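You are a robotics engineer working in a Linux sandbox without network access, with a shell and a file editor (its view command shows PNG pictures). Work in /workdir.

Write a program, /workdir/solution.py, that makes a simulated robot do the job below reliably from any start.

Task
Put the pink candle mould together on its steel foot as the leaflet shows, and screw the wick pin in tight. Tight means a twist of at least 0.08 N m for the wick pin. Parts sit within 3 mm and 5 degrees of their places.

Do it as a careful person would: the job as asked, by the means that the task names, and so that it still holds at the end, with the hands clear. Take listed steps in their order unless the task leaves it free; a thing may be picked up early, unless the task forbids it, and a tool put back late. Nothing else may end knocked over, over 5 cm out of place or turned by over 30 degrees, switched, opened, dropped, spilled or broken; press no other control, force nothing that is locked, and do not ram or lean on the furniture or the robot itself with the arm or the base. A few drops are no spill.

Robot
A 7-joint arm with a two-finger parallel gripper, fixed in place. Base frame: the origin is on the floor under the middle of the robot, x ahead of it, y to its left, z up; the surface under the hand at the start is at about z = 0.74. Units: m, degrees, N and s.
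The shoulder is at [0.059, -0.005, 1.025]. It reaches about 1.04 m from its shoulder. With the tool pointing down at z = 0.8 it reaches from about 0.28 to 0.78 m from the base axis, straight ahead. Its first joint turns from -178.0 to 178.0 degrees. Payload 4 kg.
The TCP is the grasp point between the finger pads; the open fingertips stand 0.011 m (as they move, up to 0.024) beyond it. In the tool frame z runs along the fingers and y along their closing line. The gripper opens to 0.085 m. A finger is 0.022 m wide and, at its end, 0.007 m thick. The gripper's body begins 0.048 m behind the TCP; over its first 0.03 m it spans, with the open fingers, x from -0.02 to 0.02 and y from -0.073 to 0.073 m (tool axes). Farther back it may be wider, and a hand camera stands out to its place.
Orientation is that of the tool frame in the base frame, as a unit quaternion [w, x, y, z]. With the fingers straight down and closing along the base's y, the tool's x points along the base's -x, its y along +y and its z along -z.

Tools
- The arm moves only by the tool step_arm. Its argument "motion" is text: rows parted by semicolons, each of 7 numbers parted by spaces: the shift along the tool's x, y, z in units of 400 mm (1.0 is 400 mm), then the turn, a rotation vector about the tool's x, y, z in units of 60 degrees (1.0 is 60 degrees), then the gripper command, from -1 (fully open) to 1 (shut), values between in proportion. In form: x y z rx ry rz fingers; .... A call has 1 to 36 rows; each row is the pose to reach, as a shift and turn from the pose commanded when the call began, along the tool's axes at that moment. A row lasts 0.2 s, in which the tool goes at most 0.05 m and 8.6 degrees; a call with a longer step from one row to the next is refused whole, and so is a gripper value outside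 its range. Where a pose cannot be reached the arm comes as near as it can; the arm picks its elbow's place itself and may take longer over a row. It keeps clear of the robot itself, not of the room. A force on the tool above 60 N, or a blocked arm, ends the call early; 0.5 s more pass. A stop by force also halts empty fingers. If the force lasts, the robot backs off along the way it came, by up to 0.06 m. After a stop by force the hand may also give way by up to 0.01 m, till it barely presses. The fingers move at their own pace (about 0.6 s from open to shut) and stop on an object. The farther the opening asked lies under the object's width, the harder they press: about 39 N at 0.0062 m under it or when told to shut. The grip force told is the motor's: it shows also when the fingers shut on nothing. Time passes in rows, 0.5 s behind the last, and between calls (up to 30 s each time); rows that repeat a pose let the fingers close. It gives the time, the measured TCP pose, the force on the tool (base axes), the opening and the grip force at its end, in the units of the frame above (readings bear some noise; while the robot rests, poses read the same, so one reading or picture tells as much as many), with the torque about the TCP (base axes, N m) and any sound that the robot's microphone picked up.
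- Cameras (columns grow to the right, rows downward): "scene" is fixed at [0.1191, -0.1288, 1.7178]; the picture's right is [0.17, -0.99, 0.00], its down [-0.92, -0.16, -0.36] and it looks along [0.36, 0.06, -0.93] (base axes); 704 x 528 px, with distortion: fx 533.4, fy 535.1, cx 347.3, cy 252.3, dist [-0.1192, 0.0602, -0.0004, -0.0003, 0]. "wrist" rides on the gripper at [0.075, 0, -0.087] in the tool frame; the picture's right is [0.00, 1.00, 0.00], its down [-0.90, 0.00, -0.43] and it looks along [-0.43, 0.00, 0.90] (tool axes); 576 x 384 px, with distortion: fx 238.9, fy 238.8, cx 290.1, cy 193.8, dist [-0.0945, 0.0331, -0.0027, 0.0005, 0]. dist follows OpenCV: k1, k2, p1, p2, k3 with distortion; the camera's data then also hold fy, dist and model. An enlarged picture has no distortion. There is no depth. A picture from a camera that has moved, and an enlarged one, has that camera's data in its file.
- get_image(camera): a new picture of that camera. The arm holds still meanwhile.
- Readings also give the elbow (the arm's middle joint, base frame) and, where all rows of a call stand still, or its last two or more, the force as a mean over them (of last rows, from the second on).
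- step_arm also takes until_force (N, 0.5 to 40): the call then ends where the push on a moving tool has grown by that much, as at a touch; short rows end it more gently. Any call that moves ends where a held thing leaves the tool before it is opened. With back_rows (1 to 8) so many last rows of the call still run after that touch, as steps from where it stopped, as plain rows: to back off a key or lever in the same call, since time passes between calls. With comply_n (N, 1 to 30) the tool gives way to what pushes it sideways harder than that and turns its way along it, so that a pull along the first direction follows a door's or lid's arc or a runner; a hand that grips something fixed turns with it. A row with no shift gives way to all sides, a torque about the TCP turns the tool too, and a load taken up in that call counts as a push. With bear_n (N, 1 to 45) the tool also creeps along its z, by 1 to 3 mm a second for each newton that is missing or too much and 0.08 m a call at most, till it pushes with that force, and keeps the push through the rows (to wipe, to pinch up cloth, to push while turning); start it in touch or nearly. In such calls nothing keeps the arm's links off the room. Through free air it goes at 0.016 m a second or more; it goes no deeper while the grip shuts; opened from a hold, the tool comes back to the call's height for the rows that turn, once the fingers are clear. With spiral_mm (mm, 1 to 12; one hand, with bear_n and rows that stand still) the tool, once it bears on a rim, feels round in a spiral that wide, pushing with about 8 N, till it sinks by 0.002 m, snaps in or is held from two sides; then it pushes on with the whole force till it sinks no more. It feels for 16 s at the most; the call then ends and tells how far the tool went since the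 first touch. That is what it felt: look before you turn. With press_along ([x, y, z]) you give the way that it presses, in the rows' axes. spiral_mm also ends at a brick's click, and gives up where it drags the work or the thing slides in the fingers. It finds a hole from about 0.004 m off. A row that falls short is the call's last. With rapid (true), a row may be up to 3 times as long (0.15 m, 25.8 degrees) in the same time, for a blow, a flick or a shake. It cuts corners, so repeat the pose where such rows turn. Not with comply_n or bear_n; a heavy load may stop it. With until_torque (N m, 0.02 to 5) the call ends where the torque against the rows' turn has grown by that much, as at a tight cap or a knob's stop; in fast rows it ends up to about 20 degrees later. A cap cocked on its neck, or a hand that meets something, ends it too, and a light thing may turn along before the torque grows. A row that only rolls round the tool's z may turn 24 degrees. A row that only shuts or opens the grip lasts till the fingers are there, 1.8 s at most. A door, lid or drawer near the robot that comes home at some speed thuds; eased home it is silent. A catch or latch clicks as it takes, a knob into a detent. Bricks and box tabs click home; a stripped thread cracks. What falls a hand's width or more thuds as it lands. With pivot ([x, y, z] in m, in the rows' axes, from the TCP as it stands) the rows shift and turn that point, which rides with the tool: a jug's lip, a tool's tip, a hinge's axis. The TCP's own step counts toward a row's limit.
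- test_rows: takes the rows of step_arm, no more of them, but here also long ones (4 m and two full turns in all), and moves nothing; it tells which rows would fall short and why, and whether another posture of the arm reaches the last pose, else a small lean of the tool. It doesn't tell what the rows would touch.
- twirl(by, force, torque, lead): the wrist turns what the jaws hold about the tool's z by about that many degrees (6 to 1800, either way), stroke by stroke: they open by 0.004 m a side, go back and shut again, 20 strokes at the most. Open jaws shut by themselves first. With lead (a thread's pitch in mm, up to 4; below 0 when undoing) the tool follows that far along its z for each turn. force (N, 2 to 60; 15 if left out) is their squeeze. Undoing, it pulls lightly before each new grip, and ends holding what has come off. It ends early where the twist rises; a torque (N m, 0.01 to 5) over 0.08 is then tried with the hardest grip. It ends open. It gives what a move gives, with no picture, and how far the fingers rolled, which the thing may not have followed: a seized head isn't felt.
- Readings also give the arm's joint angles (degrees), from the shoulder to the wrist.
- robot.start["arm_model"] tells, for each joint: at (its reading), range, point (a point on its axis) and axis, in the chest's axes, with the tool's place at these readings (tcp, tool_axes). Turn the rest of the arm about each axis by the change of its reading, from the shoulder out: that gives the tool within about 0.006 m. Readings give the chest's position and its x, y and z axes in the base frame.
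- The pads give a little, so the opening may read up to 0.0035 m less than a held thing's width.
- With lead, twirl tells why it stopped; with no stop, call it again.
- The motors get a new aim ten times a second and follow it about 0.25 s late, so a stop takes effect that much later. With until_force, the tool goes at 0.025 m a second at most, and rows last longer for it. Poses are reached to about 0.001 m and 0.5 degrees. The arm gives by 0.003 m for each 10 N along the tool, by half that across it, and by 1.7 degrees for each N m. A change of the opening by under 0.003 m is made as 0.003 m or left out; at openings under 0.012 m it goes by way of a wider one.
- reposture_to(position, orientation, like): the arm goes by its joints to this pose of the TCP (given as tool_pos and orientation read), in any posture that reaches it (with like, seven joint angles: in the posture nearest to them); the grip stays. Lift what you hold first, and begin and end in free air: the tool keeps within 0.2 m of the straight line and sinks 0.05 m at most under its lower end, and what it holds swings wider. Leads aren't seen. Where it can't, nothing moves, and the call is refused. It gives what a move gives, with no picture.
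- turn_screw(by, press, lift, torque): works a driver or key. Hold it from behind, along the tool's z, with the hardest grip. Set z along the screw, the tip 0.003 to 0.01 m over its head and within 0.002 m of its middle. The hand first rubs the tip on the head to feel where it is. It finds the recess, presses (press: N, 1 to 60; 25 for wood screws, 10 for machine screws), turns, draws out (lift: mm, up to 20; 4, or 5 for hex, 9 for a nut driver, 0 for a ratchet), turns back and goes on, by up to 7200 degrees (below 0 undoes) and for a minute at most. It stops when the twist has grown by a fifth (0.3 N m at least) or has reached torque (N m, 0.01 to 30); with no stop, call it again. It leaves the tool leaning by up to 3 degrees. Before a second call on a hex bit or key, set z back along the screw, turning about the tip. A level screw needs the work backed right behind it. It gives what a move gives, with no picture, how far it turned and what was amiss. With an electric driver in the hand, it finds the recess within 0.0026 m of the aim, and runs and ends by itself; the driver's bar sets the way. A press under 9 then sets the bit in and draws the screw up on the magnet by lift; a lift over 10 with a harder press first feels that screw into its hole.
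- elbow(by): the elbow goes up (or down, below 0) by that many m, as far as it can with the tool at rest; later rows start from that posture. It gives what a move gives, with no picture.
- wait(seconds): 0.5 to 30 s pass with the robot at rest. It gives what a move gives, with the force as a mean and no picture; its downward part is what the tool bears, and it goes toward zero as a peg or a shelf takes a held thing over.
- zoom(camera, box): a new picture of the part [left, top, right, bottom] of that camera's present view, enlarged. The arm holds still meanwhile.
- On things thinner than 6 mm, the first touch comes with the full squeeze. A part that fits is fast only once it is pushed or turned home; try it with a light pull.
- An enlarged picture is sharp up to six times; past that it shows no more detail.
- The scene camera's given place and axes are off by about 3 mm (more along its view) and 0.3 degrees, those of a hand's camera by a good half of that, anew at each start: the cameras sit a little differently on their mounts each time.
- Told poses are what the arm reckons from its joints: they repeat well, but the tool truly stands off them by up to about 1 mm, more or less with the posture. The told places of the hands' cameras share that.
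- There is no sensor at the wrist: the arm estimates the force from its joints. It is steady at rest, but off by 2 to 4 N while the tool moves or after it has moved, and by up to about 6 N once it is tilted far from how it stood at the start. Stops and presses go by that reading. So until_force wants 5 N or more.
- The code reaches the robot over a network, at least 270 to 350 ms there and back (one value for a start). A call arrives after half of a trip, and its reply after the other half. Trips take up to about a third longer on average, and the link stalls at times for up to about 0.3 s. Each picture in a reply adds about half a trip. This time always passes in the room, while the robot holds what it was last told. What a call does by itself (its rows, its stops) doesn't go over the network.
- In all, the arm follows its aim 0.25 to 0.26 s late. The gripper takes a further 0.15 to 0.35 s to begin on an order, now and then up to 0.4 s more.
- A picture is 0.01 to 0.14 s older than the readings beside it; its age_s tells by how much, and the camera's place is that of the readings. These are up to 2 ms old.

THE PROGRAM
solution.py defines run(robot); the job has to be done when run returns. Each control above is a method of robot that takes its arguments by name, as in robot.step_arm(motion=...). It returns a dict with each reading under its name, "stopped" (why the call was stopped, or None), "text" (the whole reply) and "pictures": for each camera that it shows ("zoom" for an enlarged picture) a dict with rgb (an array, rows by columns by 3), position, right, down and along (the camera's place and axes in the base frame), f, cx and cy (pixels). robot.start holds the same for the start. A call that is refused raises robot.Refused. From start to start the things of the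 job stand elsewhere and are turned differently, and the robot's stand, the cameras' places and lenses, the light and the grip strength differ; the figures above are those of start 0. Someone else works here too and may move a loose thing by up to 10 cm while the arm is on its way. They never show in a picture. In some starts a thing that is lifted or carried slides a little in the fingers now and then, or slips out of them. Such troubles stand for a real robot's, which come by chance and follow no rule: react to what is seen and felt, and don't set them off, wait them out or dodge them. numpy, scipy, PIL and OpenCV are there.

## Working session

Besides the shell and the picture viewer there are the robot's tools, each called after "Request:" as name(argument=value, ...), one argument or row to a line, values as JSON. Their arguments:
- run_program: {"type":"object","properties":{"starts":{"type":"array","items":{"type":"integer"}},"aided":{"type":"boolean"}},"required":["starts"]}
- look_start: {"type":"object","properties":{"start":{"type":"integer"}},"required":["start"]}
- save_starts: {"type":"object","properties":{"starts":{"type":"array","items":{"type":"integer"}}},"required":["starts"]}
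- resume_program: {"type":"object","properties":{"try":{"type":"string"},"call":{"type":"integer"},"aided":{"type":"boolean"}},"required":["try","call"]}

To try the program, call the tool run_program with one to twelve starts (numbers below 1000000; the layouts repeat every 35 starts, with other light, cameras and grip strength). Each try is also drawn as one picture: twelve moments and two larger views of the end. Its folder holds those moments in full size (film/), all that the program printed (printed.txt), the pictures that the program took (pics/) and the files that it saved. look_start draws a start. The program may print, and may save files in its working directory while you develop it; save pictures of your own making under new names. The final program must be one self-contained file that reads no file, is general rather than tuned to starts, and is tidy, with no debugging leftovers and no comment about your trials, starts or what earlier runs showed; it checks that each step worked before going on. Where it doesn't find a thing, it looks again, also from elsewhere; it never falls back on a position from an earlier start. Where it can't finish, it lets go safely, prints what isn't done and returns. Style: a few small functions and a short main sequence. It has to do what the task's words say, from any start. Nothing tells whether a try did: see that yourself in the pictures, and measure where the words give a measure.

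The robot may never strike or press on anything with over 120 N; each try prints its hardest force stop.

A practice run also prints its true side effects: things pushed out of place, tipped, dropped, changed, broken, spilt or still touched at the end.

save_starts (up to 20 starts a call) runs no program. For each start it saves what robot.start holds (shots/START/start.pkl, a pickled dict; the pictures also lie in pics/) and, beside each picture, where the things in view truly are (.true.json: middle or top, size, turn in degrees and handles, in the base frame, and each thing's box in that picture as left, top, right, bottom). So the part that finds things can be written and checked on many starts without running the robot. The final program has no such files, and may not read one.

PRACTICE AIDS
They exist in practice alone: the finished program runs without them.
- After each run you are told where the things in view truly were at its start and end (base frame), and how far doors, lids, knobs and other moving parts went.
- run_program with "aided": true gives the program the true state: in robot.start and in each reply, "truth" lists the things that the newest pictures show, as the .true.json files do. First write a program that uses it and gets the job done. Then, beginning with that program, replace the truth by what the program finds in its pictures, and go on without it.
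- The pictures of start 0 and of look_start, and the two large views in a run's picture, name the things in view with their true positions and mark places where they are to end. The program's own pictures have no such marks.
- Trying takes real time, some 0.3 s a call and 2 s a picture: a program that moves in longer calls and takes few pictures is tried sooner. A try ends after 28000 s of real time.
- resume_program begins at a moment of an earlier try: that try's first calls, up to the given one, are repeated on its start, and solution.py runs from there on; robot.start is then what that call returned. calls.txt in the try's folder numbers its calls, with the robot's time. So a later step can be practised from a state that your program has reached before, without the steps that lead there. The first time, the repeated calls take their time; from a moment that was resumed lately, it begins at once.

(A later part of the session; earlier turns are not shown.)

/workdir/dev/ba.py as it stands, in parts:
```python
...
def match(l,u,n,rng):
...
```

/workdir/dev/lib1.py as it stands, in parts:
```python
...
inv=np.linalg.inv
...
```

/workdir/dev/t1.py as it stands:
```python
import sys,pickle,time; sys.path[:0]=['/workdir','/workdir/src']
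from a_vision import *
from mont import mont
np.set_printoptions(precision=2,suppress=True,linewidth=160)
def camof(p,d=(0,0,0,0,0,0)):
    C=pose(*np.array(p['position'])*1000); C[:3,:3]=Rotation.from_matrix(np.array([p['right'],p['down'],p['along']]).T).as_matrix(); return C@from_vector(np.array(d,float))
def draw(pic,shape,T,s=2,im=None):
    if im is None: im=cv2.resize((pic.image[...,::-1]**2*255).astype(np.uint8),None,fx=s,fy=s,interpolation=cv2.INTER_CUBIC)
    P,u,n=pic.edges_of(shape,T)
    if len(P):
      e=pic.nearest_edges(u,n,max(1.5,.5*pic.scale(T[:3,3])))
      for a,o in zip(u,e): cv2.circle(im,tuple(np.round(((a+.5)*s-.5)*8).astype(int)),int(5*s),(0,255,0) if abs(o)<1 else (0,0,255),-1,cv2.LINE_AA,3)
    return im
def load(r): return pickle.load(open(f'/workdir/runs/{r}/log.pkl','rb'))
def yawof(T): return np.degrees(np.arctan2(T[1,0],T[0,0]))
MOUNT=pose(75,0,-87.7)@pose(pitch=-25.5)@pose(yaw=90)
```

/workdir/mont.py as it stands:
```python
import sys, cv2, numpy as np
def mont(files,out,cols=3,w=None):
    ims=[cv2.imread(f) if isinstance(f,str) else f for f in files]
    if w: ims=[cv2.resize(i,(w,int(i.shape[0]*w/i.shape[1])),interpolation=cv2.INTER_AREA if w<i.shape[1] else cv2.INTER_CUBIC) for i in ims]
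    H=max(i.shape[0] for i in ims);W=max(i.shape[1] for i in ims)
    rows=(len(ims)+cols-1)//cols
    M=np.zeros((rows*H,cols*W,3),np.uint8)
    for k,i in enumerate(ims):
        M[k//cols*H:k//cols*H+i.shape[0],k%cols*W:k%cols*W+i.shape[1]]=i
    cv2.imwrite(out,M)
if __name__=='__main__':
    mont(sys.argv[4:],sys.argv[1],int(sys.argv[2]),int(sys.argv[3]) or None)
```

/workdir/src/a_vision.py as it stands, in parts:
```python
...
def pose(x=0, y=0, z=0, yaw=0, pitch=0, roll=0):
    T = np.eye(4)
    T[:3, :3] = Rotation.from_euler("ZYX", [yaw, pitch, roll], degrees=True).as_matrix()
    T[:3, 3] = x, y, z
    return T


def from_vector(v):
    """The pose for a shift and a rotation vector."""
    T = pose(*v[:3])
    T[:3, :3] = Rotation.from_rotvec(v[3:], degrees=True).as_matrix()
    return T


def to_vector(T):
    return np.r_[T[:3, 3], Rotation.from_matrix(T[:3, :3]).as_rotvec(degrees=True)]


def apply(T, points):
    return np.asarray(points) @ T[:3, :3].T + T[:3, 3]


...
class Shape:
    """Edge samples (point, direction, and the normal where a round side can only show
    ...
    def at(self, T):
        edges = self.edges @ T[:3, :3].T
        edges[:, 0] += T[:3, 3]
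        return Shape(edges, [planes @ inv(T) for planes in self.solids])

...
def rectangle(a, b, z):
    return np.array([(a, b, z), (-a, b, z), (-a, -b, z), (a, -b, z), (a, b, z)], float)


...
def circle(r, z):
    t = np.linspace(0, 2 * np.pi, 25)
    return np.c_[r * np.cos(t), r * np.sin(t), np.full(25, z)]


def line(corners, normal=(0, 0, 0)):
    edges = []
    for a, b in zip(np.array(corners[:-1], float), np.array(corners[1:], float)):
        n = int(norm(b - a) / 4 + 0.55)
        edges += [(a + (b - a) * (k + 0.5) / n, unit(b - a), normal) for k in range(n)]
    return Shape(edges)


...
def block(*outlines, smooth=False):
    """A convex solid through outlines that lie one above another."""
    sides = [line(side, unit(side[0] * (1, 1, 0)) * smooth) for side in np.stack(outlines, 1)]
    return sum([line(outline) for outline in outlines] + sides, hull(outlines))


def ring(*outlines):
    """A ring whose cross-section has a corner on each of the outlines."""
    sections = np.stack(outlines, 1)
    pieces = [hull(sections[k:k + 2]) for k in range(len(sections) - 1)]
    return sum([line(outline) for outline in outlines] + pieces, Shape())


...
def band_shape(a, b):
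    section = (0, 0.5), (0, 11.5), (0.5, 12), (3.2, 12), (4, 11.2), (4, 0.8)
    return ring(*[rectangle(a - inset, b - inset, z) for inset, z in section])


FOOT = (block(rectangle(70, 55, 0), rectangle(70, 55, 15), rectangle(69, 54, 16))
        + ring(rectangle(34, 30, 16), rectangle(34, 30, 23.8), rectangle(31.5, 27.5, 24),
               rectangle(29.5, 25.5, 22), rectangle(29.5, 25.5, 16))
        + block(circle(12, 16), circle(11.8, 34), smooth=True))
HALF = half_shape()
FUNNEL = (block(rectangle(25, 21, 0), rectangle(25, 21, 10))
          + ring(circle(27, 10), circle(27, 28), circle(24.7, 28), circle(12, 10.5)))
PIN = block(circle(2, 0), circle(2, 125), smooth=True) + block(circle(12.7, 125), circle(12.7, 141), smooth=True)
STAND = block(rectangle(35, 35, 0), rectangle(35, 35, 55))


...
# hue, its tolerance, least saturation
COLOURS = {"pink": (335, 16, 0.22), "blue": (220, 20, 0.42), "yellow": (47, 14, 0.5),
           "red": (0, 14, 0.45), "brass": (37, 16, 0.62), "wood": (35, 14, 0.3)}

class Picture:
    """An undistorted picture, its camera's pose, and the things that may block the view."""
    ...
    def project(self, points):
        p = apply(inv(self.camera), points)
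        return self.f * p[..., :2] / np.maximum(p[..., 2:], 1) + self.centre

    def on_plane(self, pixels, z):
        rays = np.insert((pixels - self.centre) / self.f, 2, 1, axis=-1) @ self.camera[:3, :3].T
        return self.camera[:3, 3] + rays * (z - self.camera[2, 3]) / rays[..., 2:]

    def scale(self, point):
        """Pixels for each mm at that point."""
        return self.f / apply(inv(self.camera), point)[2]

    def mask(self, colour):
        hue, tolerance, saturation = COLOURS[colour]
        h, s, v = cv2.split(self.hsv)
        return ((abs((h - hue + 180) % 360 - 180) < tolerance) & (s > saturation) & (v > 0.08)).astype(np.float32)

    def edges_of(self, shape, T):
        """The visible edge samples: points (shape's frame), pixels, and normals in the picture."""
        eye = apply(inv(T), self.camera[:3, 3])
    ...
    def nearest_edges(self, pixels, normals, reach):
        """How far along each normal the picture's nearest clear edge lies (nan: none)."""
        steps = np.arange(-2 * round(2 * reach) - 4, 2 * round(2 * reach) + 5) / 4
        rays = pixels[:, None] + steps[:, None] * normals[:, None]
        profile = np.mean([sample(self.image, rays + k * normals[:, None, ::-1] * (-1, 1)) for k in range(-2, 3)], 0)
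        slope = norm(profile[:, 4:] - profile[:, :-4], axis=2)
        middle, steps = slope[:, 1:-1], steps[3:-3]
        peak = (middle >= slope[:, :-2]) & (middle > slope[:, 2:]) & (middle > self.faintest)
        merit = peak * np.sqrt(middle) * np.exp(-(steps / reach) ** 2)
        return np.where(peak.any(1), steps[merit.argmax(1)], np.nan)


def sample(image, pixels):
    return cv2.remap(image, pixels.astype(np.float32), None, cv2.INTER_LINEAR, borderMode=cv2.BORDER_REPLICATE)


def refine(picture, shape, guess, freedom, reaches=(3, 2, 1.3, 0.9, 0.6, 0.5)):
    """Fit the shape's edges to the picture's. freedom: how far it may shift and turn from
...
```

View /tmp/a.png

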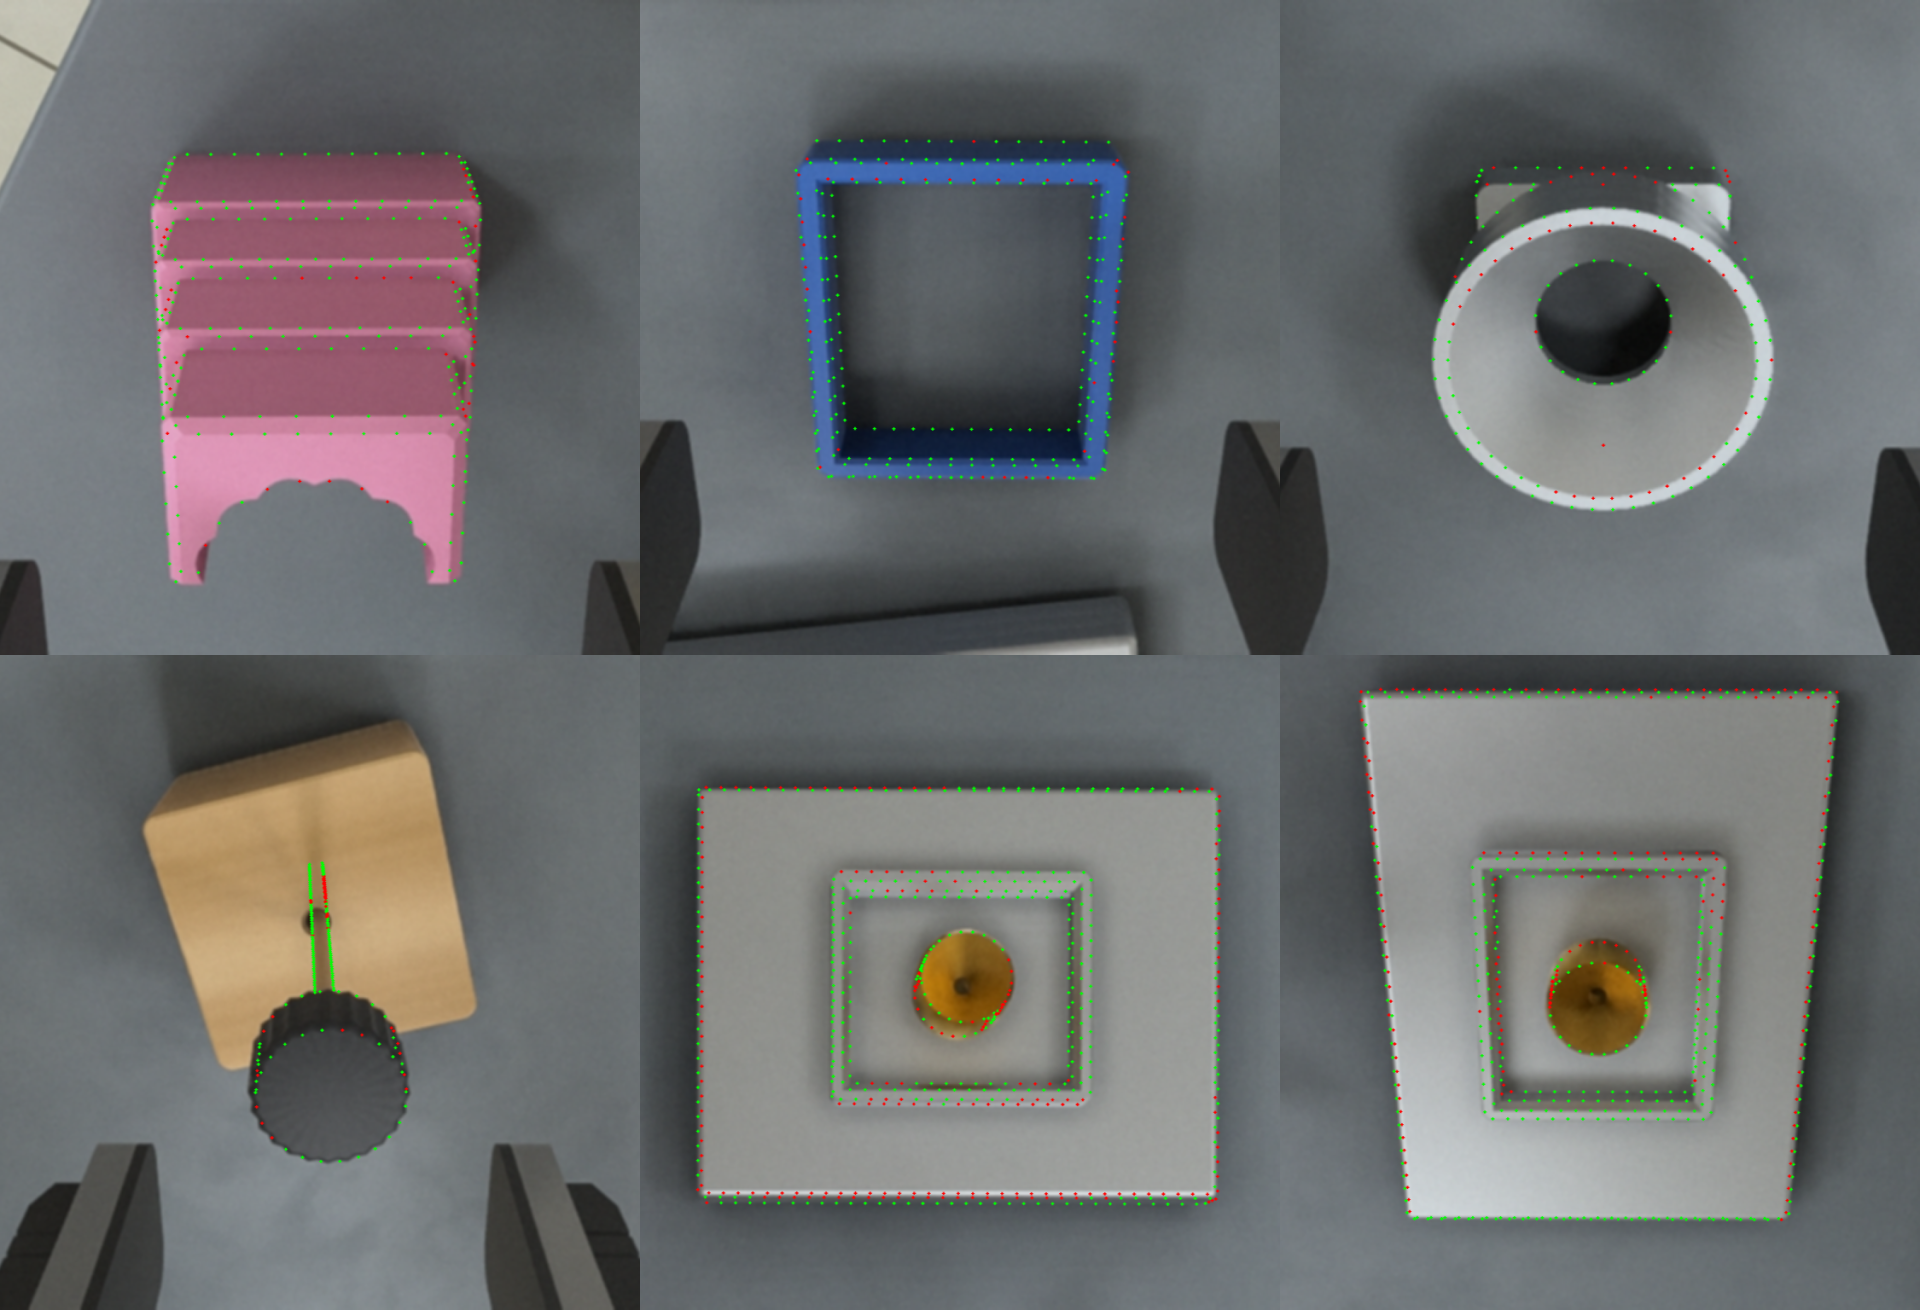

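```bash
cd /workdir; cat > dev/t.py <<'E'
from t1 import *
L=load('004_start0'); d=(.9,.2,-2.9,0,0,0); print([l['tag'] for l in L])
ims=[]
for l in L:
    if l['tag'] in('pad-1open','pad1open'):
        pic=Picture(l['pic'],MOUNT@from_vector(np.array(d))); s=-1 if '-' in l['tag'] else 1
        im=cv2.resize((pic.image[...,::-1]*400).clip(0,255).astype(np.uint8),None,fx=2,fy=2,interpolation=cv2.INTER_CUBIC)
        for P in [(x,s*y,z) for x,y in((11,42.6),(11,44),(11,49.4),(-11,42.6)) for z in(-25,-15,-5,5,8,11)]:
            a=pic.project(np.array(P,float)); cv2.circle(im,tuple(np.round((a*2+.5)*8).astype(int)),14,(0,255,0),-1,cv2.LINE_AA,3)
        ims.append(im)
mont(ims,'/tmp/a.png',2,900)
E
python3 dev/t.py
```

```text
['padsopen', 'pad-1open', 'pad1open', 'pads-0.3', 'pad-1-0.3', 'pad1-0.3', 'pads0.4', 'pad-10.4', 'pad10.4', 'pads1', 'pad-11', 'pad11', 'foot0_0', 'foot90_0', 'foot90_-25', 'foot0_-25', 'foot-90_-20', 'red11_0', 'red11_-20', 'red-79_0', 'yellow59_0', 'yellow59_-20', 'yellow-31_0', 'blue-8_0', 'blue-8_-20', 'blue-98_0', 'knob0_0', 'knob100_0', 'knob100_-35', 'side', 'side2']
```

View /tmp/a.png

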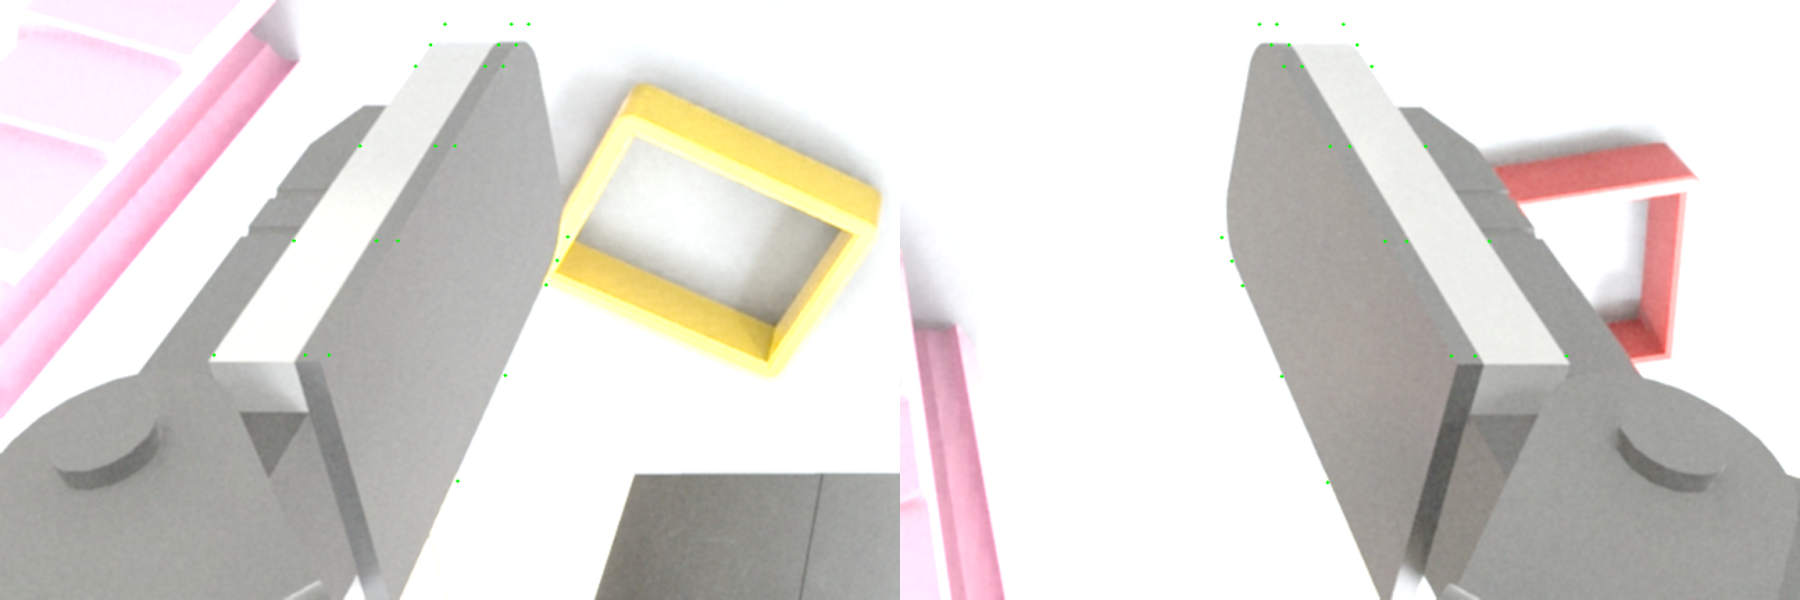

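```bash
cd /workdir; cat > dev/t.py <<'E'
from t1 import *
def pads(y0=44.25,y1=49.3,z0=-25.5,z1=8.2):
    S=Shape()
    for s in(-1,1):
        S+=line([(11,s*y0,z0),(11,s*y0,z1),(11,s*y1,z1),(11,s*y1,z0),(11,s*y0,z0)])+line([(11,s*y0,z1),(11,s*y1,z1)])+line([(11,s*y0,z0),(11,s*y1,z0)])+line([(-11,s*42.9,z0+3),(-11,s*42.9,5)])+line([(-6,s*42.9,11),(6,s*42.9,11)])
    return S
PADS=pads(); ims=[]
for s in (0,2,4,5,8,13,15,16,17):
    L=load(f'006_start{s}'); D={l['tag']:l for l in L}
    c=np.array(D['steel mould foot']['truth']['centre'])*1000; T=pose(c[0],c[1],740,-90)
    d=np.zeros(6)
    for it in range(3):
        A=[];b=[]
        for t in('foot90','foot-90'):
            pic=Picture(D[t]['pic'],camof(D[t]['pic'],d)); F,sh=refine(pic,FOOT,T,[20,20,20,.05,.05,20],(6,4,3,2,1.3,.9,.6,.5))
            A.append(np.c_[-pic.camera[:3,:3],np.eye(3)[:,:2]]); b.append(F[:3,3]-T[:3,3])
        x=np.linalg.lstsq(np.vstack(A),np.concatenate(b),rcond=None)[0]; d[:3]+=x[:3]; T[:2,3]+=x[3:]
    out=[]
    for t in('pads','pads2'):
        pic=Picture(D[t]['pic'],MOUNT); F,sh=refine(pic,PADS,pose(),[5,5,5,.01,.01,.01],(5,4,3,2,1.3,.9,.6,.5))
        out+=[to_vector(inv(MOUNT)@inv(F)@MOUNT)[:3],round(sh,2)]
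    ims.append(draw(pic,PADS,F))
    print(s,T[:2,3]-c[:2],d[:3],*out,'diff',out[0]-d[:3])
mont(ims[:4],'/tmp/a.png',2,800)
E
python3 dev/t.py
```

```text
0 [ 0.89 -0.15] [ 1.08  0.07 -3.54] [ 1.02  0.23 -2.75] 0.9 [ 1.02  0.27 -2.83] 0.85 diff [-0.06  0.16  0.8 ]
2 [0.33 0.43] [ 2.02 -0.49 -1.9 ] [ 1.43 -0.73 -1.04] 0.95 [ 1.44 -0.42 -1.65] 0.91 diff [-0.6  -0.24  0.85]
4 [-1.25 -0.71] [ 0.61  0.23 -2.64] [-0.3  -0.48 -2.42] 0.88 [-0.29 -0.46 -2.47] 0.88 diff [-0.91 -0.71  0.22]
5 [ 0.38 -1.56] [0.02 0.2  0.94] [-0.24 -0.05  1.6 ] 0.9 [-0.22  0.07  1.37] 0.92 diff [-0.26 -0.24  0.67]
8 [1.14 1.52] [-0.79 -1.73  1.79] [-0.71 -1.54  1.13] 0.89 [-0.7  -1.45  0.96] 0.93 diff [ 0.09  0.19 -0.67]
13 [-1.02  0.95] [ 1.42 -2.18 -0.71] [ 1.69 -2.01  0.04] 0.95 [ 1.71 -1.87 -0.26] 0.89 diff [0.27 0.18 0.75]
15 [ 0.38 -0.21] [ 1.03 -0.13  0.71] [ 0.85 -0.43  0.28] 0.96 [ 0.86 -0.45  0.3 ] 0.96 diff [-0.18 -0.3  -0.43]
16 [ 0.22 -1.78] [-1.08 -1.78  0.54] [-0.83 -2.08  0.5 ] 0.93 [-0.81 -1.95  0.22] 0.91 diff [ 0.24 -0.3  -0.05]
17 [-0.42 -1.04] [-1.56  0.59 -0.33] [-2.01  0.64 -0.25] 0.86 [-2.01  0.84 -0.69] 0.96 diff [-0.45  0.05  0.08]
```

```bash
cd /workdir; python3 - <<'E'
s=open('src/a_vision.py').read()
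s=s.replace("""        profile = np.mean([sample(self.image, rays + k * normals[:, None, ::-1] * (-1, 1)) for k in range(-2, 3)], 0)
        slope = norm(profile[:, 4:] - profile[:, :-4], axis=2)
        middle, steps = slope[:, 1:-1], steps[3:-3]
        peak = (middle >= slope[:, :-2]) & (middle > slope[:, 2:]) & (middle > self.faintest)
""","""        strips = [sample(self.image, rays + k * normals[:, None, ::-1] * (-1, 1)) for k in range(-2, 3)]
        profile = np.mean(strips, 0)
        slope = norm(profile[:, 4:] - profile[:, :-4], axis=2)
        askew = norm(strips[-1] - strips[0], axis=2)[:, 3:-3] / 4
        middle, steps = slope[:, 1:-1], steps[3:-3]
        peak = (middle >= slope[:, :-2]) & (middle > slope[:, 2:]) & (middle > np.maximum(self.faintest, 2 * askew))
""")
s=s.replace("circle(24.7, 28)","circle(24.4, 28)")
s=s.replace('''STAND = block(rectangle(35, 35, 0), rectangle(35, 35, 55))
''','''STAND = block(rectangle(35, 35, 0), rectangle(35, 35, 54.5))
PAD = (line([(11, 44.3, -25.5), (11, 44.3, 8.2), (11, 49.3, 8.2), (11, 49.3, -25.5)] * 2)
       + line([(-11, 42.9, -22), (-11, 42.9, 5)]) + line([(-6, 42.9, 11), (6, 42.9, 11)]))
OPEN_PADS = PAD + PAD.at(np.diag([1, -1, 1, 1]))
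''')
s+='''

def slide(picture, shape, guesses, radius, colour):
    """Slide each guess over the picture by up to radius; the best matches come first."""
    middle = apply(guesses[0], shape.points.mean(0))
    shrink = min(1, 0.9 / picture.scale(middle))
    image = cv2.resize(picture.image, None, fx=shrink, fy=shrink, interpolation=cv2.INTER_AREA)
    wanted = cv2.resize(cv2.dilate(picture.mask(colour), np.ones((9, 9))), image.shape[1::-1]) if colour else 1
    gy, gx = np.gradient(cv2.GaussianBlur(image, (0, 0), 0.6), axis=(0, 1))
    r = int(radius * picture.scale(middle) * shrink) + 1
    maps = []
    for angle in np.arange(12) * np.pi / 12:
        c, s = np.cos(angle), np.sin(angle)
        edge = norm(c * gx + s * gy, axis=2) - 2 * norm(c * gy - s * gx, axis=2)
        maps.append(np.pad(wanted * np.sqrt(np.clip(edge / 0.06 - 0.05, 0, 1)), r + 1))
    matches = []
    for T in guesses:
        points, pixels, normals = picture.edges_of(shape, T)
        bins = np.round(np.arctan2(normals[:, 1], normals[:, 0]) * 12 / np.pi).astype(int) % 12
        cells = ((pixels + 0.5) * shrink + 1).astype(int)
        score = np.zeros((2 * r + 1, 2 * r + 1))
        for k, (u, v) in zip(bins, cells):
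            score += maps[k][v:v + 2 * r + 1, u:u + 2 * r + 1]
        shift = (np.array(np.unravel_index(score.argmax(), score.shape))[::-1] - r) / shrink
        middle = apply(T, points.mean(0)) if len(points) else middle
        step = picture.on_plane(picture.project(middle) + shift, middle[2]) - middle
        matches.append((score.max() / (len(points) + 30), pose(*step) @ T))
    return [T for _, T in sorted(matches, key=lambda match: -match[0])]


def locate(picture, shape, guesses, radius, freedom, colour=None):
    """The shape's pose near one of the guesses, and the share of its edges that were met."""
    fits = [refine(picture, shape, T, freedom) for T in slide(picture, shape, guesses, radius, colour)[:5]]
    return max(fits, key=lambda fit: fit[1])


def spots(picture, colour, z, rim, gap):
    """Places at height z where a ring of that colour shows, with none of it in the gap's ring."""
    x, y = np.mgrid[250:1050:2, -650:500:2]
    pixels = picture.project(np.dstack([x, y, np.full(x.shape, z)]))
    plan = sample(picture.mask(colour), pixels) * (abs(pixels - picture.size / 2) < picture.size / 2).all(2)
    r = np.hypot(*np.mgrid[-80:81:2, -80:81:2])
    rim, gap = [(r >= a) & (r <= b) for a, b in (rim, gap)]
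    score = cv2.filter2D(plan, -1, rim / rim.sum() - gap / gap.sum())
    for _ in range(6):
        k = np.unravel_index(score.argmax(), score.shape)
        if score[k] > 0.08:
            yield x[k], y[k]
        score[np.hypot(x - x[k], y - y[k]) < 35] = 0
'''
s=s.replace('''        hue, tolerance, saturation = COLOURS[colour]
        h, s, v = cv2.split(self.hsv)
''','''        h, s, v = cv2.split(self.hsv)
        if colour == "steel":
            return np.clip(3 * (v / cv2.blur(v, (61, 61)) - 1), 0, 1) * (s < 0.25)
        hue, tolerance, saturation = COLOURS[colour]
''')
open('src/a_vision.py','w').write(s)
E
cat > dev/t.py <<'E'
from t1 import *
SPEC={'pink mould half':(HALF,'pink',46,(0,16),(45,60),360),'blue mould band':(band_shape(31,27),'blue',8,(22,36),(0,14),180),'yellow mould band':(band_shape(28.5,24.5),'yellow',8,(20,33),(0,12),180),'red mould band':(band_shape(26,22),'red',8,(18,30),(0,10),180),
'mould funnel':(FUNNEL,'steel',22,(12,27),(36,50),180),'steel mould foot':(FOOT,'brass',30,(0,10),(20,30),180),'wick pin':(STAND,'wood',45,(0,32),(62,78),90)}
rng=np.random.default_rng(0)
for s in (0,1,2,4,5,7,8,13,15,16,17,19):
    L=load(f'006_start{s}'); D={l['tag']:l for l in L}
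    pic=Picture(D['pads']['pic'],MOUNT); F,sh=refine(pic,OPEN_PADS,pose(),[5,5,5,.01,.01,.01],(5,4,3,2,1.3,.9,.6,.5)); d=to_vector(inv(MOUNT)@inv(F)@MOUNT)
    over=Picture(D['over']['pic'],camof(D['over']['pic'],d)); out=[]
    for l in L:
        if 'truth' not in l: continue
        shape,col,z,rim,gap,per=SPEC[l['tag']]; c=np.array(l['truth']['centre'])*1000
        S=np.array(list(spots(over,col,740+z,rim,gap))); e=norm(S-c[:2],axis=1); k=e.argmin()
        T=pose(c[0],c[1],740,l['truth']['yaw'])@pose(-14.5*(shape is HALF))
        pic=Picture(l['pic'],camof(l['pic'],d)); t=time.time()
        F,sh=locate(pic,shape,[pose(*S[k],740,y+1)@pose(-14.5*(shape is HALF)) for y in range(0,per,6)],22,[20,20,.3,.1,.1,20],col if col not in('steel','brass') else None)
        v=to_vector(inv(T)@F); dy=(yawof(inv(T)@F)+per/2)%per-per/2
        out.append(f"{l['tag'][:4]}{l['tag'][-1]} #{k}/{len(S)} {e[k]:.0f}|{norm(v[:2]):.1f} {dy:.0f} {sh:.2f}")
    print(s,'; '.join(out))
print(time.time()-t)
E
python3 dev/t.py
```

```text
0 pinkf #0/6 14|0.6 0 0.58; pinkf #1/6 7|0.6 0 0.50; blued #0/6 3|1.7 0 0.72; yelld #5/6 4|1.2 -0 0.64; red d #0/6 4|1.0 -0 0.74; moull #5/6 197|169.2 44 0.00; wickn #0/6 12|1.2 -0 0.65; steet #0/6 2|1.5 -1 0.63
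1 pinkf #0/6 4|2.3 0 0.90; pinkf #1/6 4|1.9 -1 0.90; blued #0/6 3|2.2 -0 0.76; yelld #0/6 1|2.1 0 0.74; red d #0/6 1|2.2 0 0.85; moull #0/6 5|2.2 -0 0.68; wickn #0/6 9|1.0 0 0.68
2 pinkf #1/6 7|1.3 0 0.84; pinkf #0/6 4|0.4 -0 0.80; blued #0/6 2|0.6 -0 0.71; yelld #0/6 2|1.2 0 0.70; red d #0/6 2|1.1 0 0.74; moull #4/6 80|78.3 54 0.36; wickn #0/6 10|1.9 -0 0.79; steet #0/6 1|1.0 0 0.61
4 pinkf #1/6 4|1.3 1 0.87; pinkf #0/6 6|0.6 0 0.61; blued #0/6 2|0.4 1 0.71; yelld #0/6 3|1.2 -0 0.74; red d #0/6 2|1.5 1 0.68; moull #5/6 101|76.8 54 0.00; wickn #0/6 8|2.9 0 0.77; steet #0/6 3|0.6 0 0.64
5 pinkf #0/6 3|2.1 -0 0.72; pinkf #1/6 1|1.8 0 0.64; blued #0/6 2|2.6 0 0.81; yelld #1/6 2|2.2 0 0.64; red d #0/6 3|2.3 0 0.80; moull #1/6 4|2.4 0 0.75; wickn #0/6 9|0.5 -0 0.49; steet #0/6 1|2.2 0 0.70
7 pinkf #0/6 4|0.7 0 0.72; pinkf #1/6 2|1.0 -0 0.82; blued #0/6 1|1.1 -0 0.74; yelld #0/6 2|1.2 -0 0.64; red d #0/6 1|1.0 -0 0.79; moull #0/6 2|1.0 0 0.68; wickn #0/6 13|1.7 1 0.59
8 pinkf #1/6 14|2.6 -0 0.88; pinkf #0/6 5|2.5 -1 0.68; blued #0/6 4|2.6 0 0.79; yelld #0/6 3|2.3 -0 0.78; red d #0/6 4|1.8 1 0.76; moull #2/6 2|2.0 0 0.87; wickn #0/6 9|4.4 -0 0.67; steet #0/6 5|2.4 0 0.63
13 pinkf #2/6 15|7.1 0 0.65; pinkf #1/6 1|4.5 1 0.59; blued #0/6 2|3.0 -1 0.59; yelld #0/6 8|7.1 -0 0.59; red d #0/6 4|3.8 -1 0.57; moull #2/6 5|5.2 1 0.72; wickn #0/6 15|6.4 0 0.52; steet #1/6 7|5.6 -0 0.58
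15 pinkf #0/6 8|1.8 -0 0.70; pinkf #2/6 2|1.5 1 0.75; blued #0/6 1|0.6 -0 0.80; yelld #1/6 3|1.4 1 0.72; red d #0/6 0|0.7 -0 0.78; moull #0/6 2|0.6 0 0.74; wickn #0/6 6|1.8 1 0.62; steet #0/6 1|0.9 0 0.60
16 pinkf #0/6 7|3.3 -0 0.85; pinkf #1/6 2|2.6 -1 0.88; blued #0/6 2|2.4 -0 0.68; yelld #0/6 2|3.6 -0 0.67; red d #4/6 1|2.6 0 0.76; moull #5/6 80|84.1 70 0.38; wickn #0/6 11|1.2 0 0.70; steet #0/6 1|2.7 -0 0.67
17 pinkf #0/6 3|1.1 0 0.62; pinkf #1/6 1|0.4 -1 0.70; blued #0/6 2|0.4 0 0.69; yelld #0/6 2|0.2 -0 0.81; red d #0/6 2|0.3 -0 0.69; moull #0/6 3|0.3 1 0.84; wickn #0/6 9|2.3 0 0.81; steet #0/6 1|0.3 0 0.70
19 pinkf #0/6 8|1.0 -0 0.82; pinkf #1/6 13|0.5 0 0.67; blued #0/6 2|0.9 -0 0.80; yelld #0/6 1|0.6 -0 0.84; red d #0/6 2|0.6 -0 0.73; moull #0/6 1|1.0 0 0.76; wickn #0/6 7|2.6 -1 0.57
0.0833137035369873
```

```bash
cd /workdir; python3 - <<'E'
s=open('src/a_vision.py').read()
s=s.replace("""            return np.clip(3 * (v / cv2.blur(v, (61, 61)) - 1), 0, 1) * (s < 0.25)
""","""            around = cv2.medianBlur((255 * v).astype(np.uint8), 121) / 255
            return ((v > 1.25 * around) & (s < 0.25)).astype(np.float32)
""")
a=s.index('def spots')
s=s[:a]+'''def spots(picture, colour, z, inner, outer):
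    """Likely places, best first, where a ring of that colour stands alone at height z."""
    x, y = np.mgrid[250:1050:2, -650:500:2]
    pixels = picture.project(np.dstack([x, y, np.full(x.shape, z)]))
    plan = sample(picture.mask(colour), pixels) * (abs(pixels - picture.size / 2) < picture.size / 2).all(2)
    r = np.hypot(*np.mgrid[-80:81:2, -80:81:2])
    rim, gap = (r >= inner) & (r <= outer), (r < inner - 6) | (abs(r - outer - 18) < 8)
    score = cv2.filter2D(plan, -1, rim / rim.sum() - 1.5 * gap / gap.sum())
    for _ in range(5):
        k = np.unravel_index(score.argmax(), score.shape)
        if score[k] > 0.08:
            yield x[k], y[k]
        score[np.hypot(x - x[k], y - y[k]) < 35] = 0
'''
open('src/a_vision.py','w').write(s)
s=open('dev/t.py').read()
s=s.replace("(0,16),(45,60)","0,26").replace("(22,36),(0,14)","22,36").replace("(20,33),(0,12)","20,33").replace("(18,30),(0,10)","18,30").replace("(12,27),(36,50)","14,27").replace("(0,10),(20,30)","0,11").replace("(0,32),(62,78)","0,46")
s=s.replace("print(s,'; '","print(s,d[:3],'; '").replace("    over=","    print(round(sh,2),end=' ')\n    over=")
open('dev/t.py','w').write(s)
E
python3 dev/t.py
```

```text
0.93 0 [ 1.02  0.24 -2.85] pinkf #1/5 5|1.2 0 0.80; pinkf #0/5 2|1.7 -1 0.64; blued #0/4 3|1.7 0 0.72; yelld #3/5 4|1.2 -0 0.64; red d #0/5 4|1.0 -0 0.74; moull #4/5 210|234.4 44 0.00; wickn #0/5 4|1.2 -0 0.66; steet #0/5 2|1.5 -1 0.63
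0.92 1 [-0.36 -0.35 -2.08] pinkf #0/5 4|2.2 0 0.90; pinkf #1/5 8|1.9 -0 0.90; blued #0/3 3|2.2 -0 0.76; yelld #0/5 1|2.1 0 0.74; red d #0/5 1|2.2 0 0.85; moull #0/5 5|2.2 -0 0.68; wickn #0/5 8|0.9 0 0.68
0.95 2 [ 1.43 -0.61 -1.31] pinkf #1/5 14|1.3 0 0.83; pinkf #0/5 8|0.4 -0 0.80; blued #0/1 2|0.6 -0 0.71; yelld #0/5 2|1.2 0 0.70; red d #0/5 2|1.1 0 0.74; moull #4/5 154|123.4 55 0.00; wickn #0/5 3|1.9 -0 0.79; steet #1/5 1|1.0 0 0.61
0.92 4 [-0.29 -0.32 -2.77] pinkf #1/5 8|1.3 1 0.87; pinkf #0/5 4|0.6 0 0.60; blued #0/5 2|0.4 1 0.71; yelld #0/5 3|1.2 -0 0.74; red d #0/5 2|1.5 1 0.68; moull #1/5 328|356.8 54 0.00; wickn #0/5 4|2.9 0 0.78; steet #0/5 3|0.6 0 0.64
0.95 5 [-0.24 -0.08  1.65] pinkf #1/5 3|2.1 -0 0.72; pinkf #0/5 4|1.8 0 0.64; blued #0/5 2|2.6 0 0.81; yelld #1/5 2|2.2 0 0.64; red d #0/5 3|2.3 0 0.80; moull #2/5 4|2.4 0 0.75; wickn #0/5 6|1.6 -2 0.49; steet #2/5 1|2.2 0 0.70
0.96 7 [-0.81 -2.38 -1.21] pinkf #1/5 5|0.7 0 0.72; pinkf #0/5 8|1.0 -0 0.83; blued #0/5 1|1.1 -0 0.74; yelld #0/5 2|1.2 -0 0.64; red d #0/5 1|1.0 -0 0.79; moull #0/5 4|1.0 0 0.71; wickn #0/5 6|1.7 1 0.59
0.92 8 [-0.7  -1.56  1.13] pinkf #1/5 17|2.6 -0 0.89; pinkf #0/5 3|2.5 -1 0.68; blued #0/4 4|2.6 0 0.79; yelld #0/5 3|2.3 -0 0.78; red d #0/5 4|1.8 1 0.76; moull #1/5 3|2.0 0 0.88; wickn #0/5 3|4.3 -0 0.68; steet #2/5 3|2.4 0 0.62
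0.62 13 [-0.84 -0.78  5.61] pinkf #4/5 12|7.1 0 0.65; pinkf #0/5 14|4.5 1 0.59; blued #0/5 2|3.0 -1 0.59; yelld #0/5 8|7.1 -0 0.59; red d #0/5 4|3.8 -1 0.57; moull #2/5 5|5.2 1 0.72; wickn #0/5 15|6.4 0 0.52; steet #2/5 7|5.6 -0 0.58
0.95 15 [ 0.85 -0.32  0.04] pinkf #0/5 2|1.8 -0 0.71; pinkf #2/5 12|1.6 0 0.75; blued #0/5 1|0.6 -0 0.80; yelld #0/5 3|1.4 1 0.72; red d #0/5 0|0.7 -0 0.78; moull #3/5 2|0.6 0 0.74; wickn #0/5 6|1.8 1 0.62; steet #2/5 1|0.9 0 0.60
0.95 16 [-0.83 -1.98  0.22] pinkf #1/5 6|3.3 -0 0.85; pinkf #0/5 6|2.6 -1 0.87; blued #0/4 2|2.4 -0 0.68; yelld #0/5 2|3.6 -0 0.67; red d #0/5 1|2.6 0 0.76; moull #3/5 311|328.2 71 0.00; wickn #0/5 4|1.2 -0 0.70; steet #0/5 1|2.7 -0 0.67
0.93 17 [-2.01  0.67 -0.35] pinkf #0/5 2|1.0 1 0.62; pinkf #1/5 1|0.4 -1 0.70; blued #0/3 2|0.4 0 0.69; yelld #0/5 2|0.2 -0 0.81; red d #0/5 2|0.3 -0 0.69; moull #0/5 3|0.3 1 0.84; wickn #0/5 3|2.3 0 0.80; steet #0/5 1|0.3 0 0.70
0.94 19 [-1.55  0.29 -2.49] pinkf #0/5 3|1.0 -0 0.82; pinkf #1/5 15|0.5 0 0.68; blued #0/5 2|0.9 -0 0.80; yelld #0/5 1|0.6 -0 0.84; red d #0/5 2|0.6 -0 0.73; moull #0/5 1|1.0 0 0.76; wickn #0/5 5|2.6 -1 0.57
0.07495260238647461
```

```bash
cd /workdir; cat > dev/t2.py <<'E'
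from t1 import *
ims=[]
for s in (0,4,16,13):
    L=load(f'006_start{s}'); D={l['tag']:l for l in L}
    o=Picture(D['over']['pic'],camof(D['over']['pic']))
    ims+=[D['over']['pic']['rgb'][:260,:,::-1]]+[(np.dstack([o.mask(c) for c in cs])*255).astype(np.uint8)[:260] for cs in(('steel','yellow','red'),('pink','wood','brass'))]
mont(ims,'/tmp/a.png',3)
E
python3 dev/t2.py
```

```text
(no output)
```

View /tmp/a.png

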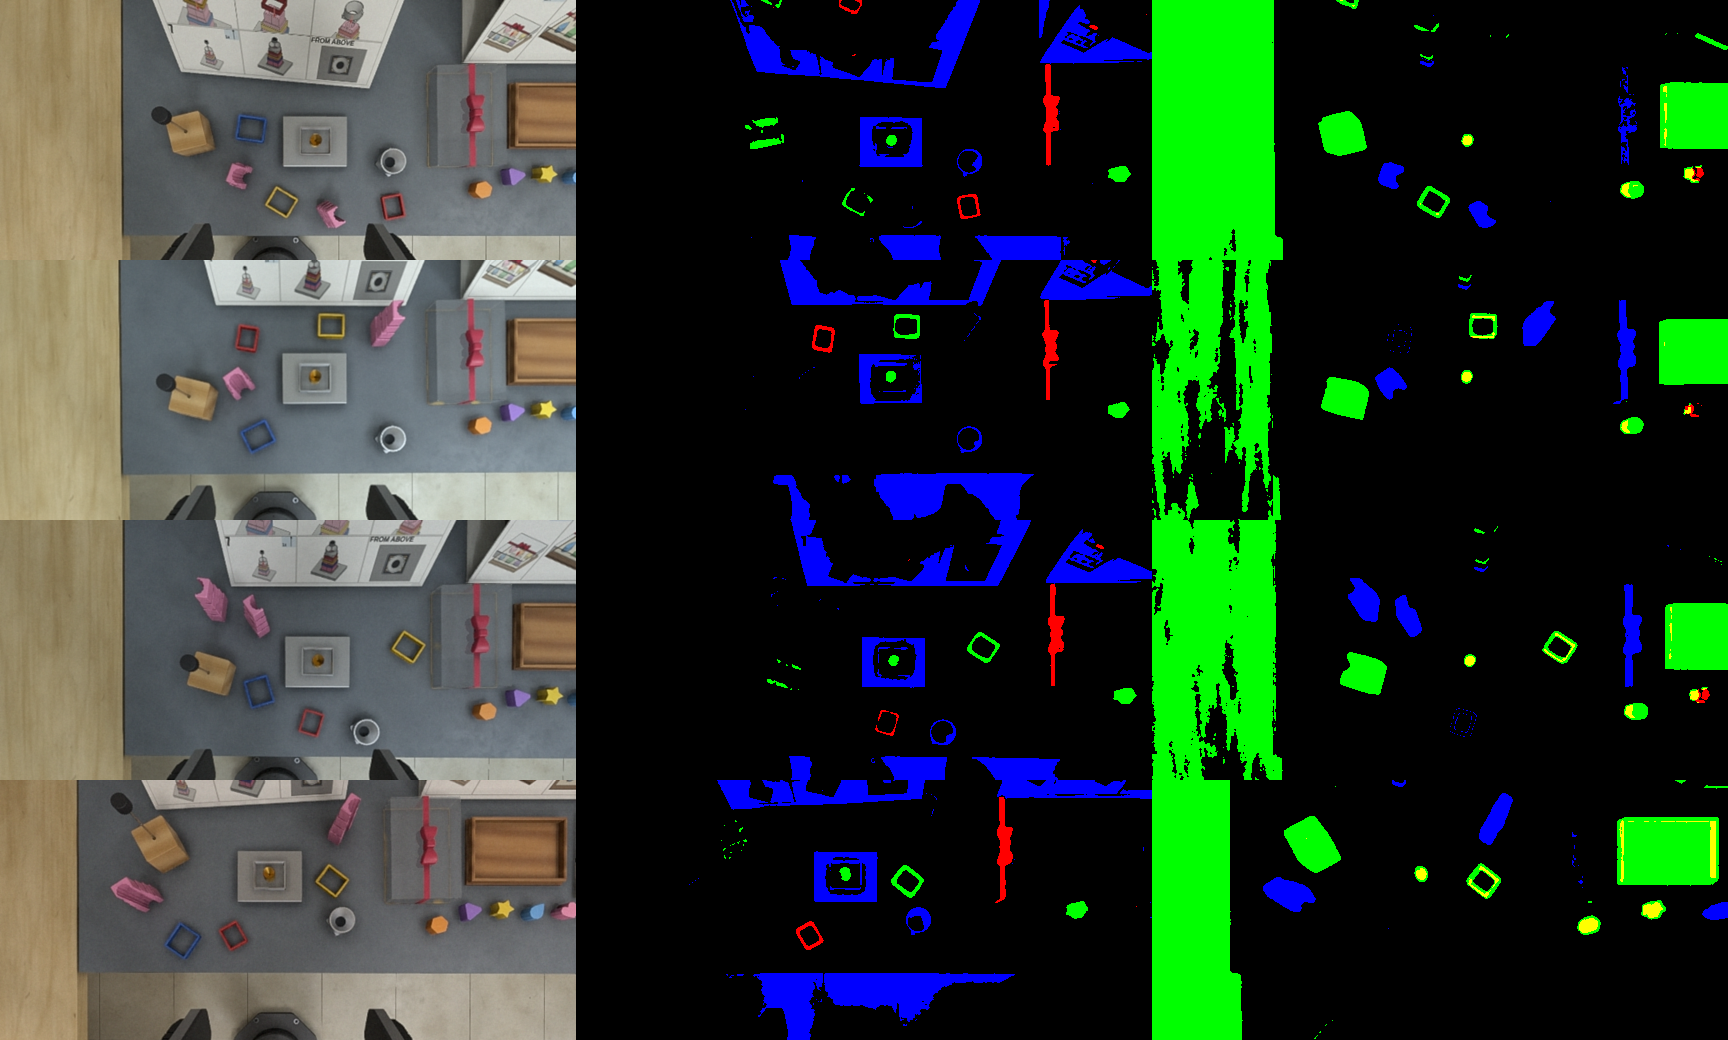

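```bash
cd /workdir; python3 - <<'E'
s=open('src/a_vision.py').read()
s=s.replace("""            around = cv2.medianBlur((255 * v).astype(np.uint8), 121) / 255
            return ((v > 1.25 * around) & (s < 0.25)).astype(np.float32)
""","""            ridge = v / (cv2.morphologyEx(v, cv2.MORPH_OPEN, np.ones((9, 9))) + 0.01)
            return ((ridge > 1.25) & (s < 0.25)).astype(np.float32)
""")
s=s.replace('''COLOURS = {"pink": (335, 16, 0.22), "blue": (220, 20, 0.42), "yellow": (47, 14, 0.5),
           "red": (0, 14, 0.45), "brass": (37, 16, 0.62), "wood": (35, 14, 0.3)}''','''COLOURS = {"pink": (333, 17, 0.22), "blue": (220, 20, 0.38), "yellow": (50, 16, 0.33),
           "red": (358, 16, 0.35), "brass": (37, 16, 0.62), "wood": (35, 16, 0.25)}''')
s=s.replace("def spots(picture, colour, z, inner, outer):","def spots(picture, colour, z, inner, outer, centre):")
s=s.replace("""    x, y = np.mgrid[250:1050:2, -650:500:2]
""","""    dx, dy = np.mgrid[-450:450:2, -450:450:2]
    x, y = dx + centre[0], dy + centre[1]
""").replace("""gap / gap.sum())
""","""gap / gap.sum()) * np.exp(-(np.hypot(dx, dy) / 380) ** 4)
""")
open('src/a_vision.py','w').write(s)
s=open('dev/t.py').read()
s=s.replace("'steel',22,14,27","'steel',28,22,28").replace("740+z,rim,gap)","740+z,rim,gap,(600,-100) if shape is FOOT else ft)")
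s=s.replace("F,sh=refine(pic,OPEN_PADS,pose(),[5,5,5,.01,.01,.01],(5,4,3,2,1.3,.9,.6,.5))","F,sh=max((refine(pic,OPEN_PADS,pose(*g),[5,5,5,.01,.01,.01]) for g in np.mgrid[-3:4:3,-3:4:3,-3:4:3].reshape(3,-1).T),key=lambda f:f[1])")
s=s.replace("    over=","    ft=np.array(D['steel mould foot']['truth']['centre'])*1000 if 'foot90' in D else (708,-120)\n    over=")
open('dev/t.py','w').write(s)
E
python3 dev/t.py
```

```text
0.93 0 [ 1.01  0.24 -2.84] pinkf #1/4 6|1.2 0 0.80; pinkf #0/4 2|1.8 -1 0.64; blued #0/5 3|1.7 0 0.73; yelld #0/5 3|1.2 -0 0.64; red d #0/5 3|1.0 -0 0.74; moull #0/5 0|1.1 0 0.79; wickn #0/5 5|1.2 -0 0.66; steet #0/2 2|1.6 -0 0.63
0.95 1 [-0.36 -0.35 -2.11] pinkf #0/5 4|2.3 -0 0.90; pinkf #1/5 9|1.9 -1 0.90; blued #0/3 3|2.1 -0 0.76; yelld #0/5 1|2.1 0 0.74; red d #0/5 1|2.2 0 0.84; moull #0/5 4|2.3 -0 0.66; wickn #0/5 8|0.9 0 0.68
0.96 2 [ 1.43 -0.67 -1.18] pinkf #1/5 13|1.2 0 0.84; pinkf #0/5 10|0.4 -0 0.80; blued #0/1 1|0.6 -0 0.72; yelld #0/5 3|1.2 0 0.69; red d #0/5 2|1.0 0 0.71; moull #0/5 1|1.3 1 0.64; wickn #0/5 3|1.9 -0 0.79; steet #0/5 1|1.0 0 0.61
0.95 4 [-0.28 -0.48 -2.48] pinkf #1/5 10|1.4 1 0.86; pinkf #0/5 3|0.5 0 0.60; blued #0/5 1|0.3 1 0.70; yelld #0/5 2|1.3 -0 0.74; red d #0/5 1|1.4 1 0.67; moull #0/5 2|0.2 -0 0.75; wickn #0/5 3|2.8 0 0.77; steet #0/5 3|0.6 0 0.63
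0.99 5 [-0.24 -0.22  1.93] pinkf #1/5 4|2.2 -0 0.72; pinkf #0/5 2|1.7 0 0.64; blued #0/3 4|2.7 0 0.82; yelld #0/5 2|2.2 0 0.66; red d #0/5 2|2.4 0 0.79; moull #0/5 2|2.4 0 0.79; wickn #0/5 7|1.7 -2 0.49; steet #0/3 1|2.2 0 0.68
0.99 7 [-0.81 -2.37 -1.2 ] pinkf #1/5 5|0.7 0 0.72; pinkf #0/5 8|1.0 -0 0.83; blued #0/3 1|1.1 -0 0.74; yelld #0/5 2|1.2 -0 0.66; red d #0/5 2|1.0 -0 0.78; moull #0/5 1|1.0 -1 0.70; wickn #0/5 6|1.7 1 0.60
1.0 8 [-0.7  -1.77  1.58] pinkf #2/5 17|2.8 -0 0.89; pinkf #0/5 4|2.7 -1 0.68; blued #0/4 4|2.6 0 0.81; yelld #0/5 4|2.5 -0 0.79; red d #0/5 3|1.9 1 0.77; moull #0/5 4|2.3 0 0.89; wickn #0/5 4|4.2 -0 0.65; steet #0/5 3|2.5 0 0.63
0.95 13 [ 1.69 -1.98 -0.08] pinkf #2/5 19|1.5 -0 0.69; pinkf #1/5 14|0.9 1 0.66; blued #0/3 1|1.0 -1 0.83; yelld #0/5 1|2.1 -0 0.69; red d #0/5 2|1.5 -1 0.80; moull #0/5 1|1.4 -1 0.78; wickn #0/5 11|2.2 -0 0.62; steet #0/5 2|1.4 -0 0.62
0.98 15 [ 0.84 -0.43  0.28] pinkf #0/5 2|1.8 -0 0.70; pinkf #1/5 11|1.5 1 0.75; blued #0/3 1|0.7 -0 0.78; yelld #0/5 3|1.5 1 0.72; red d #0/5 1|0.6 -0 0.77; moull #0/5 2|0.7 0 0.76; wickn #0/5 7|1.7 1 0.57; steet #0/5 1|0.9 0 0.58
0.96 16 [-0.83 -2.03  0.38] pinkf #1/5 6|3.3 -0 0.85; pinkf #0/5 8|2.6 -1 0.88; blued #0/5 1|2.5 -0 0.68; yelld #0/5 3|3.5 -0 0.68; red d #0/5 2|2.6 0 0.75; moull #0/5 2|2.3 -0 0.69; wickn #0/5 5|1.3 -0 0.70; steet #0/5 1|2.7 -0 0.66
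0.94 17 [-2.01  0.64 -0.28] pinkf #0/5 2|1.0 0 0.61; pinkf #1/5 2|0.4 -1 0.70; blued #0/4 1|0.4 0 0.69; yelld #0/5 3|0.2 -0 0.82; red d #0/5 1|0.3 -0 0.71; moull #0/5 1|0.3 0 0.83; wickn #0/5 4|2.3 -0 0.82; steet #0/4 1|0.3 0 0.70
0.96 19 [-1.56  0.31 -2.54] pinkf #0/5 3|1.0 -0 0.82; pinkf #1/5 15|0.4 0 0.67; blued #0/3 2|0.9 -0 0.80; yelld #0/5 1|0.6 -0 0.84; red d #0/5 2|0.6 -0 0.73; moull #0/5 2|1.0 0 0.77; wickn #0/5 5|2.6 -0 0.59
0.09114527702331543
```

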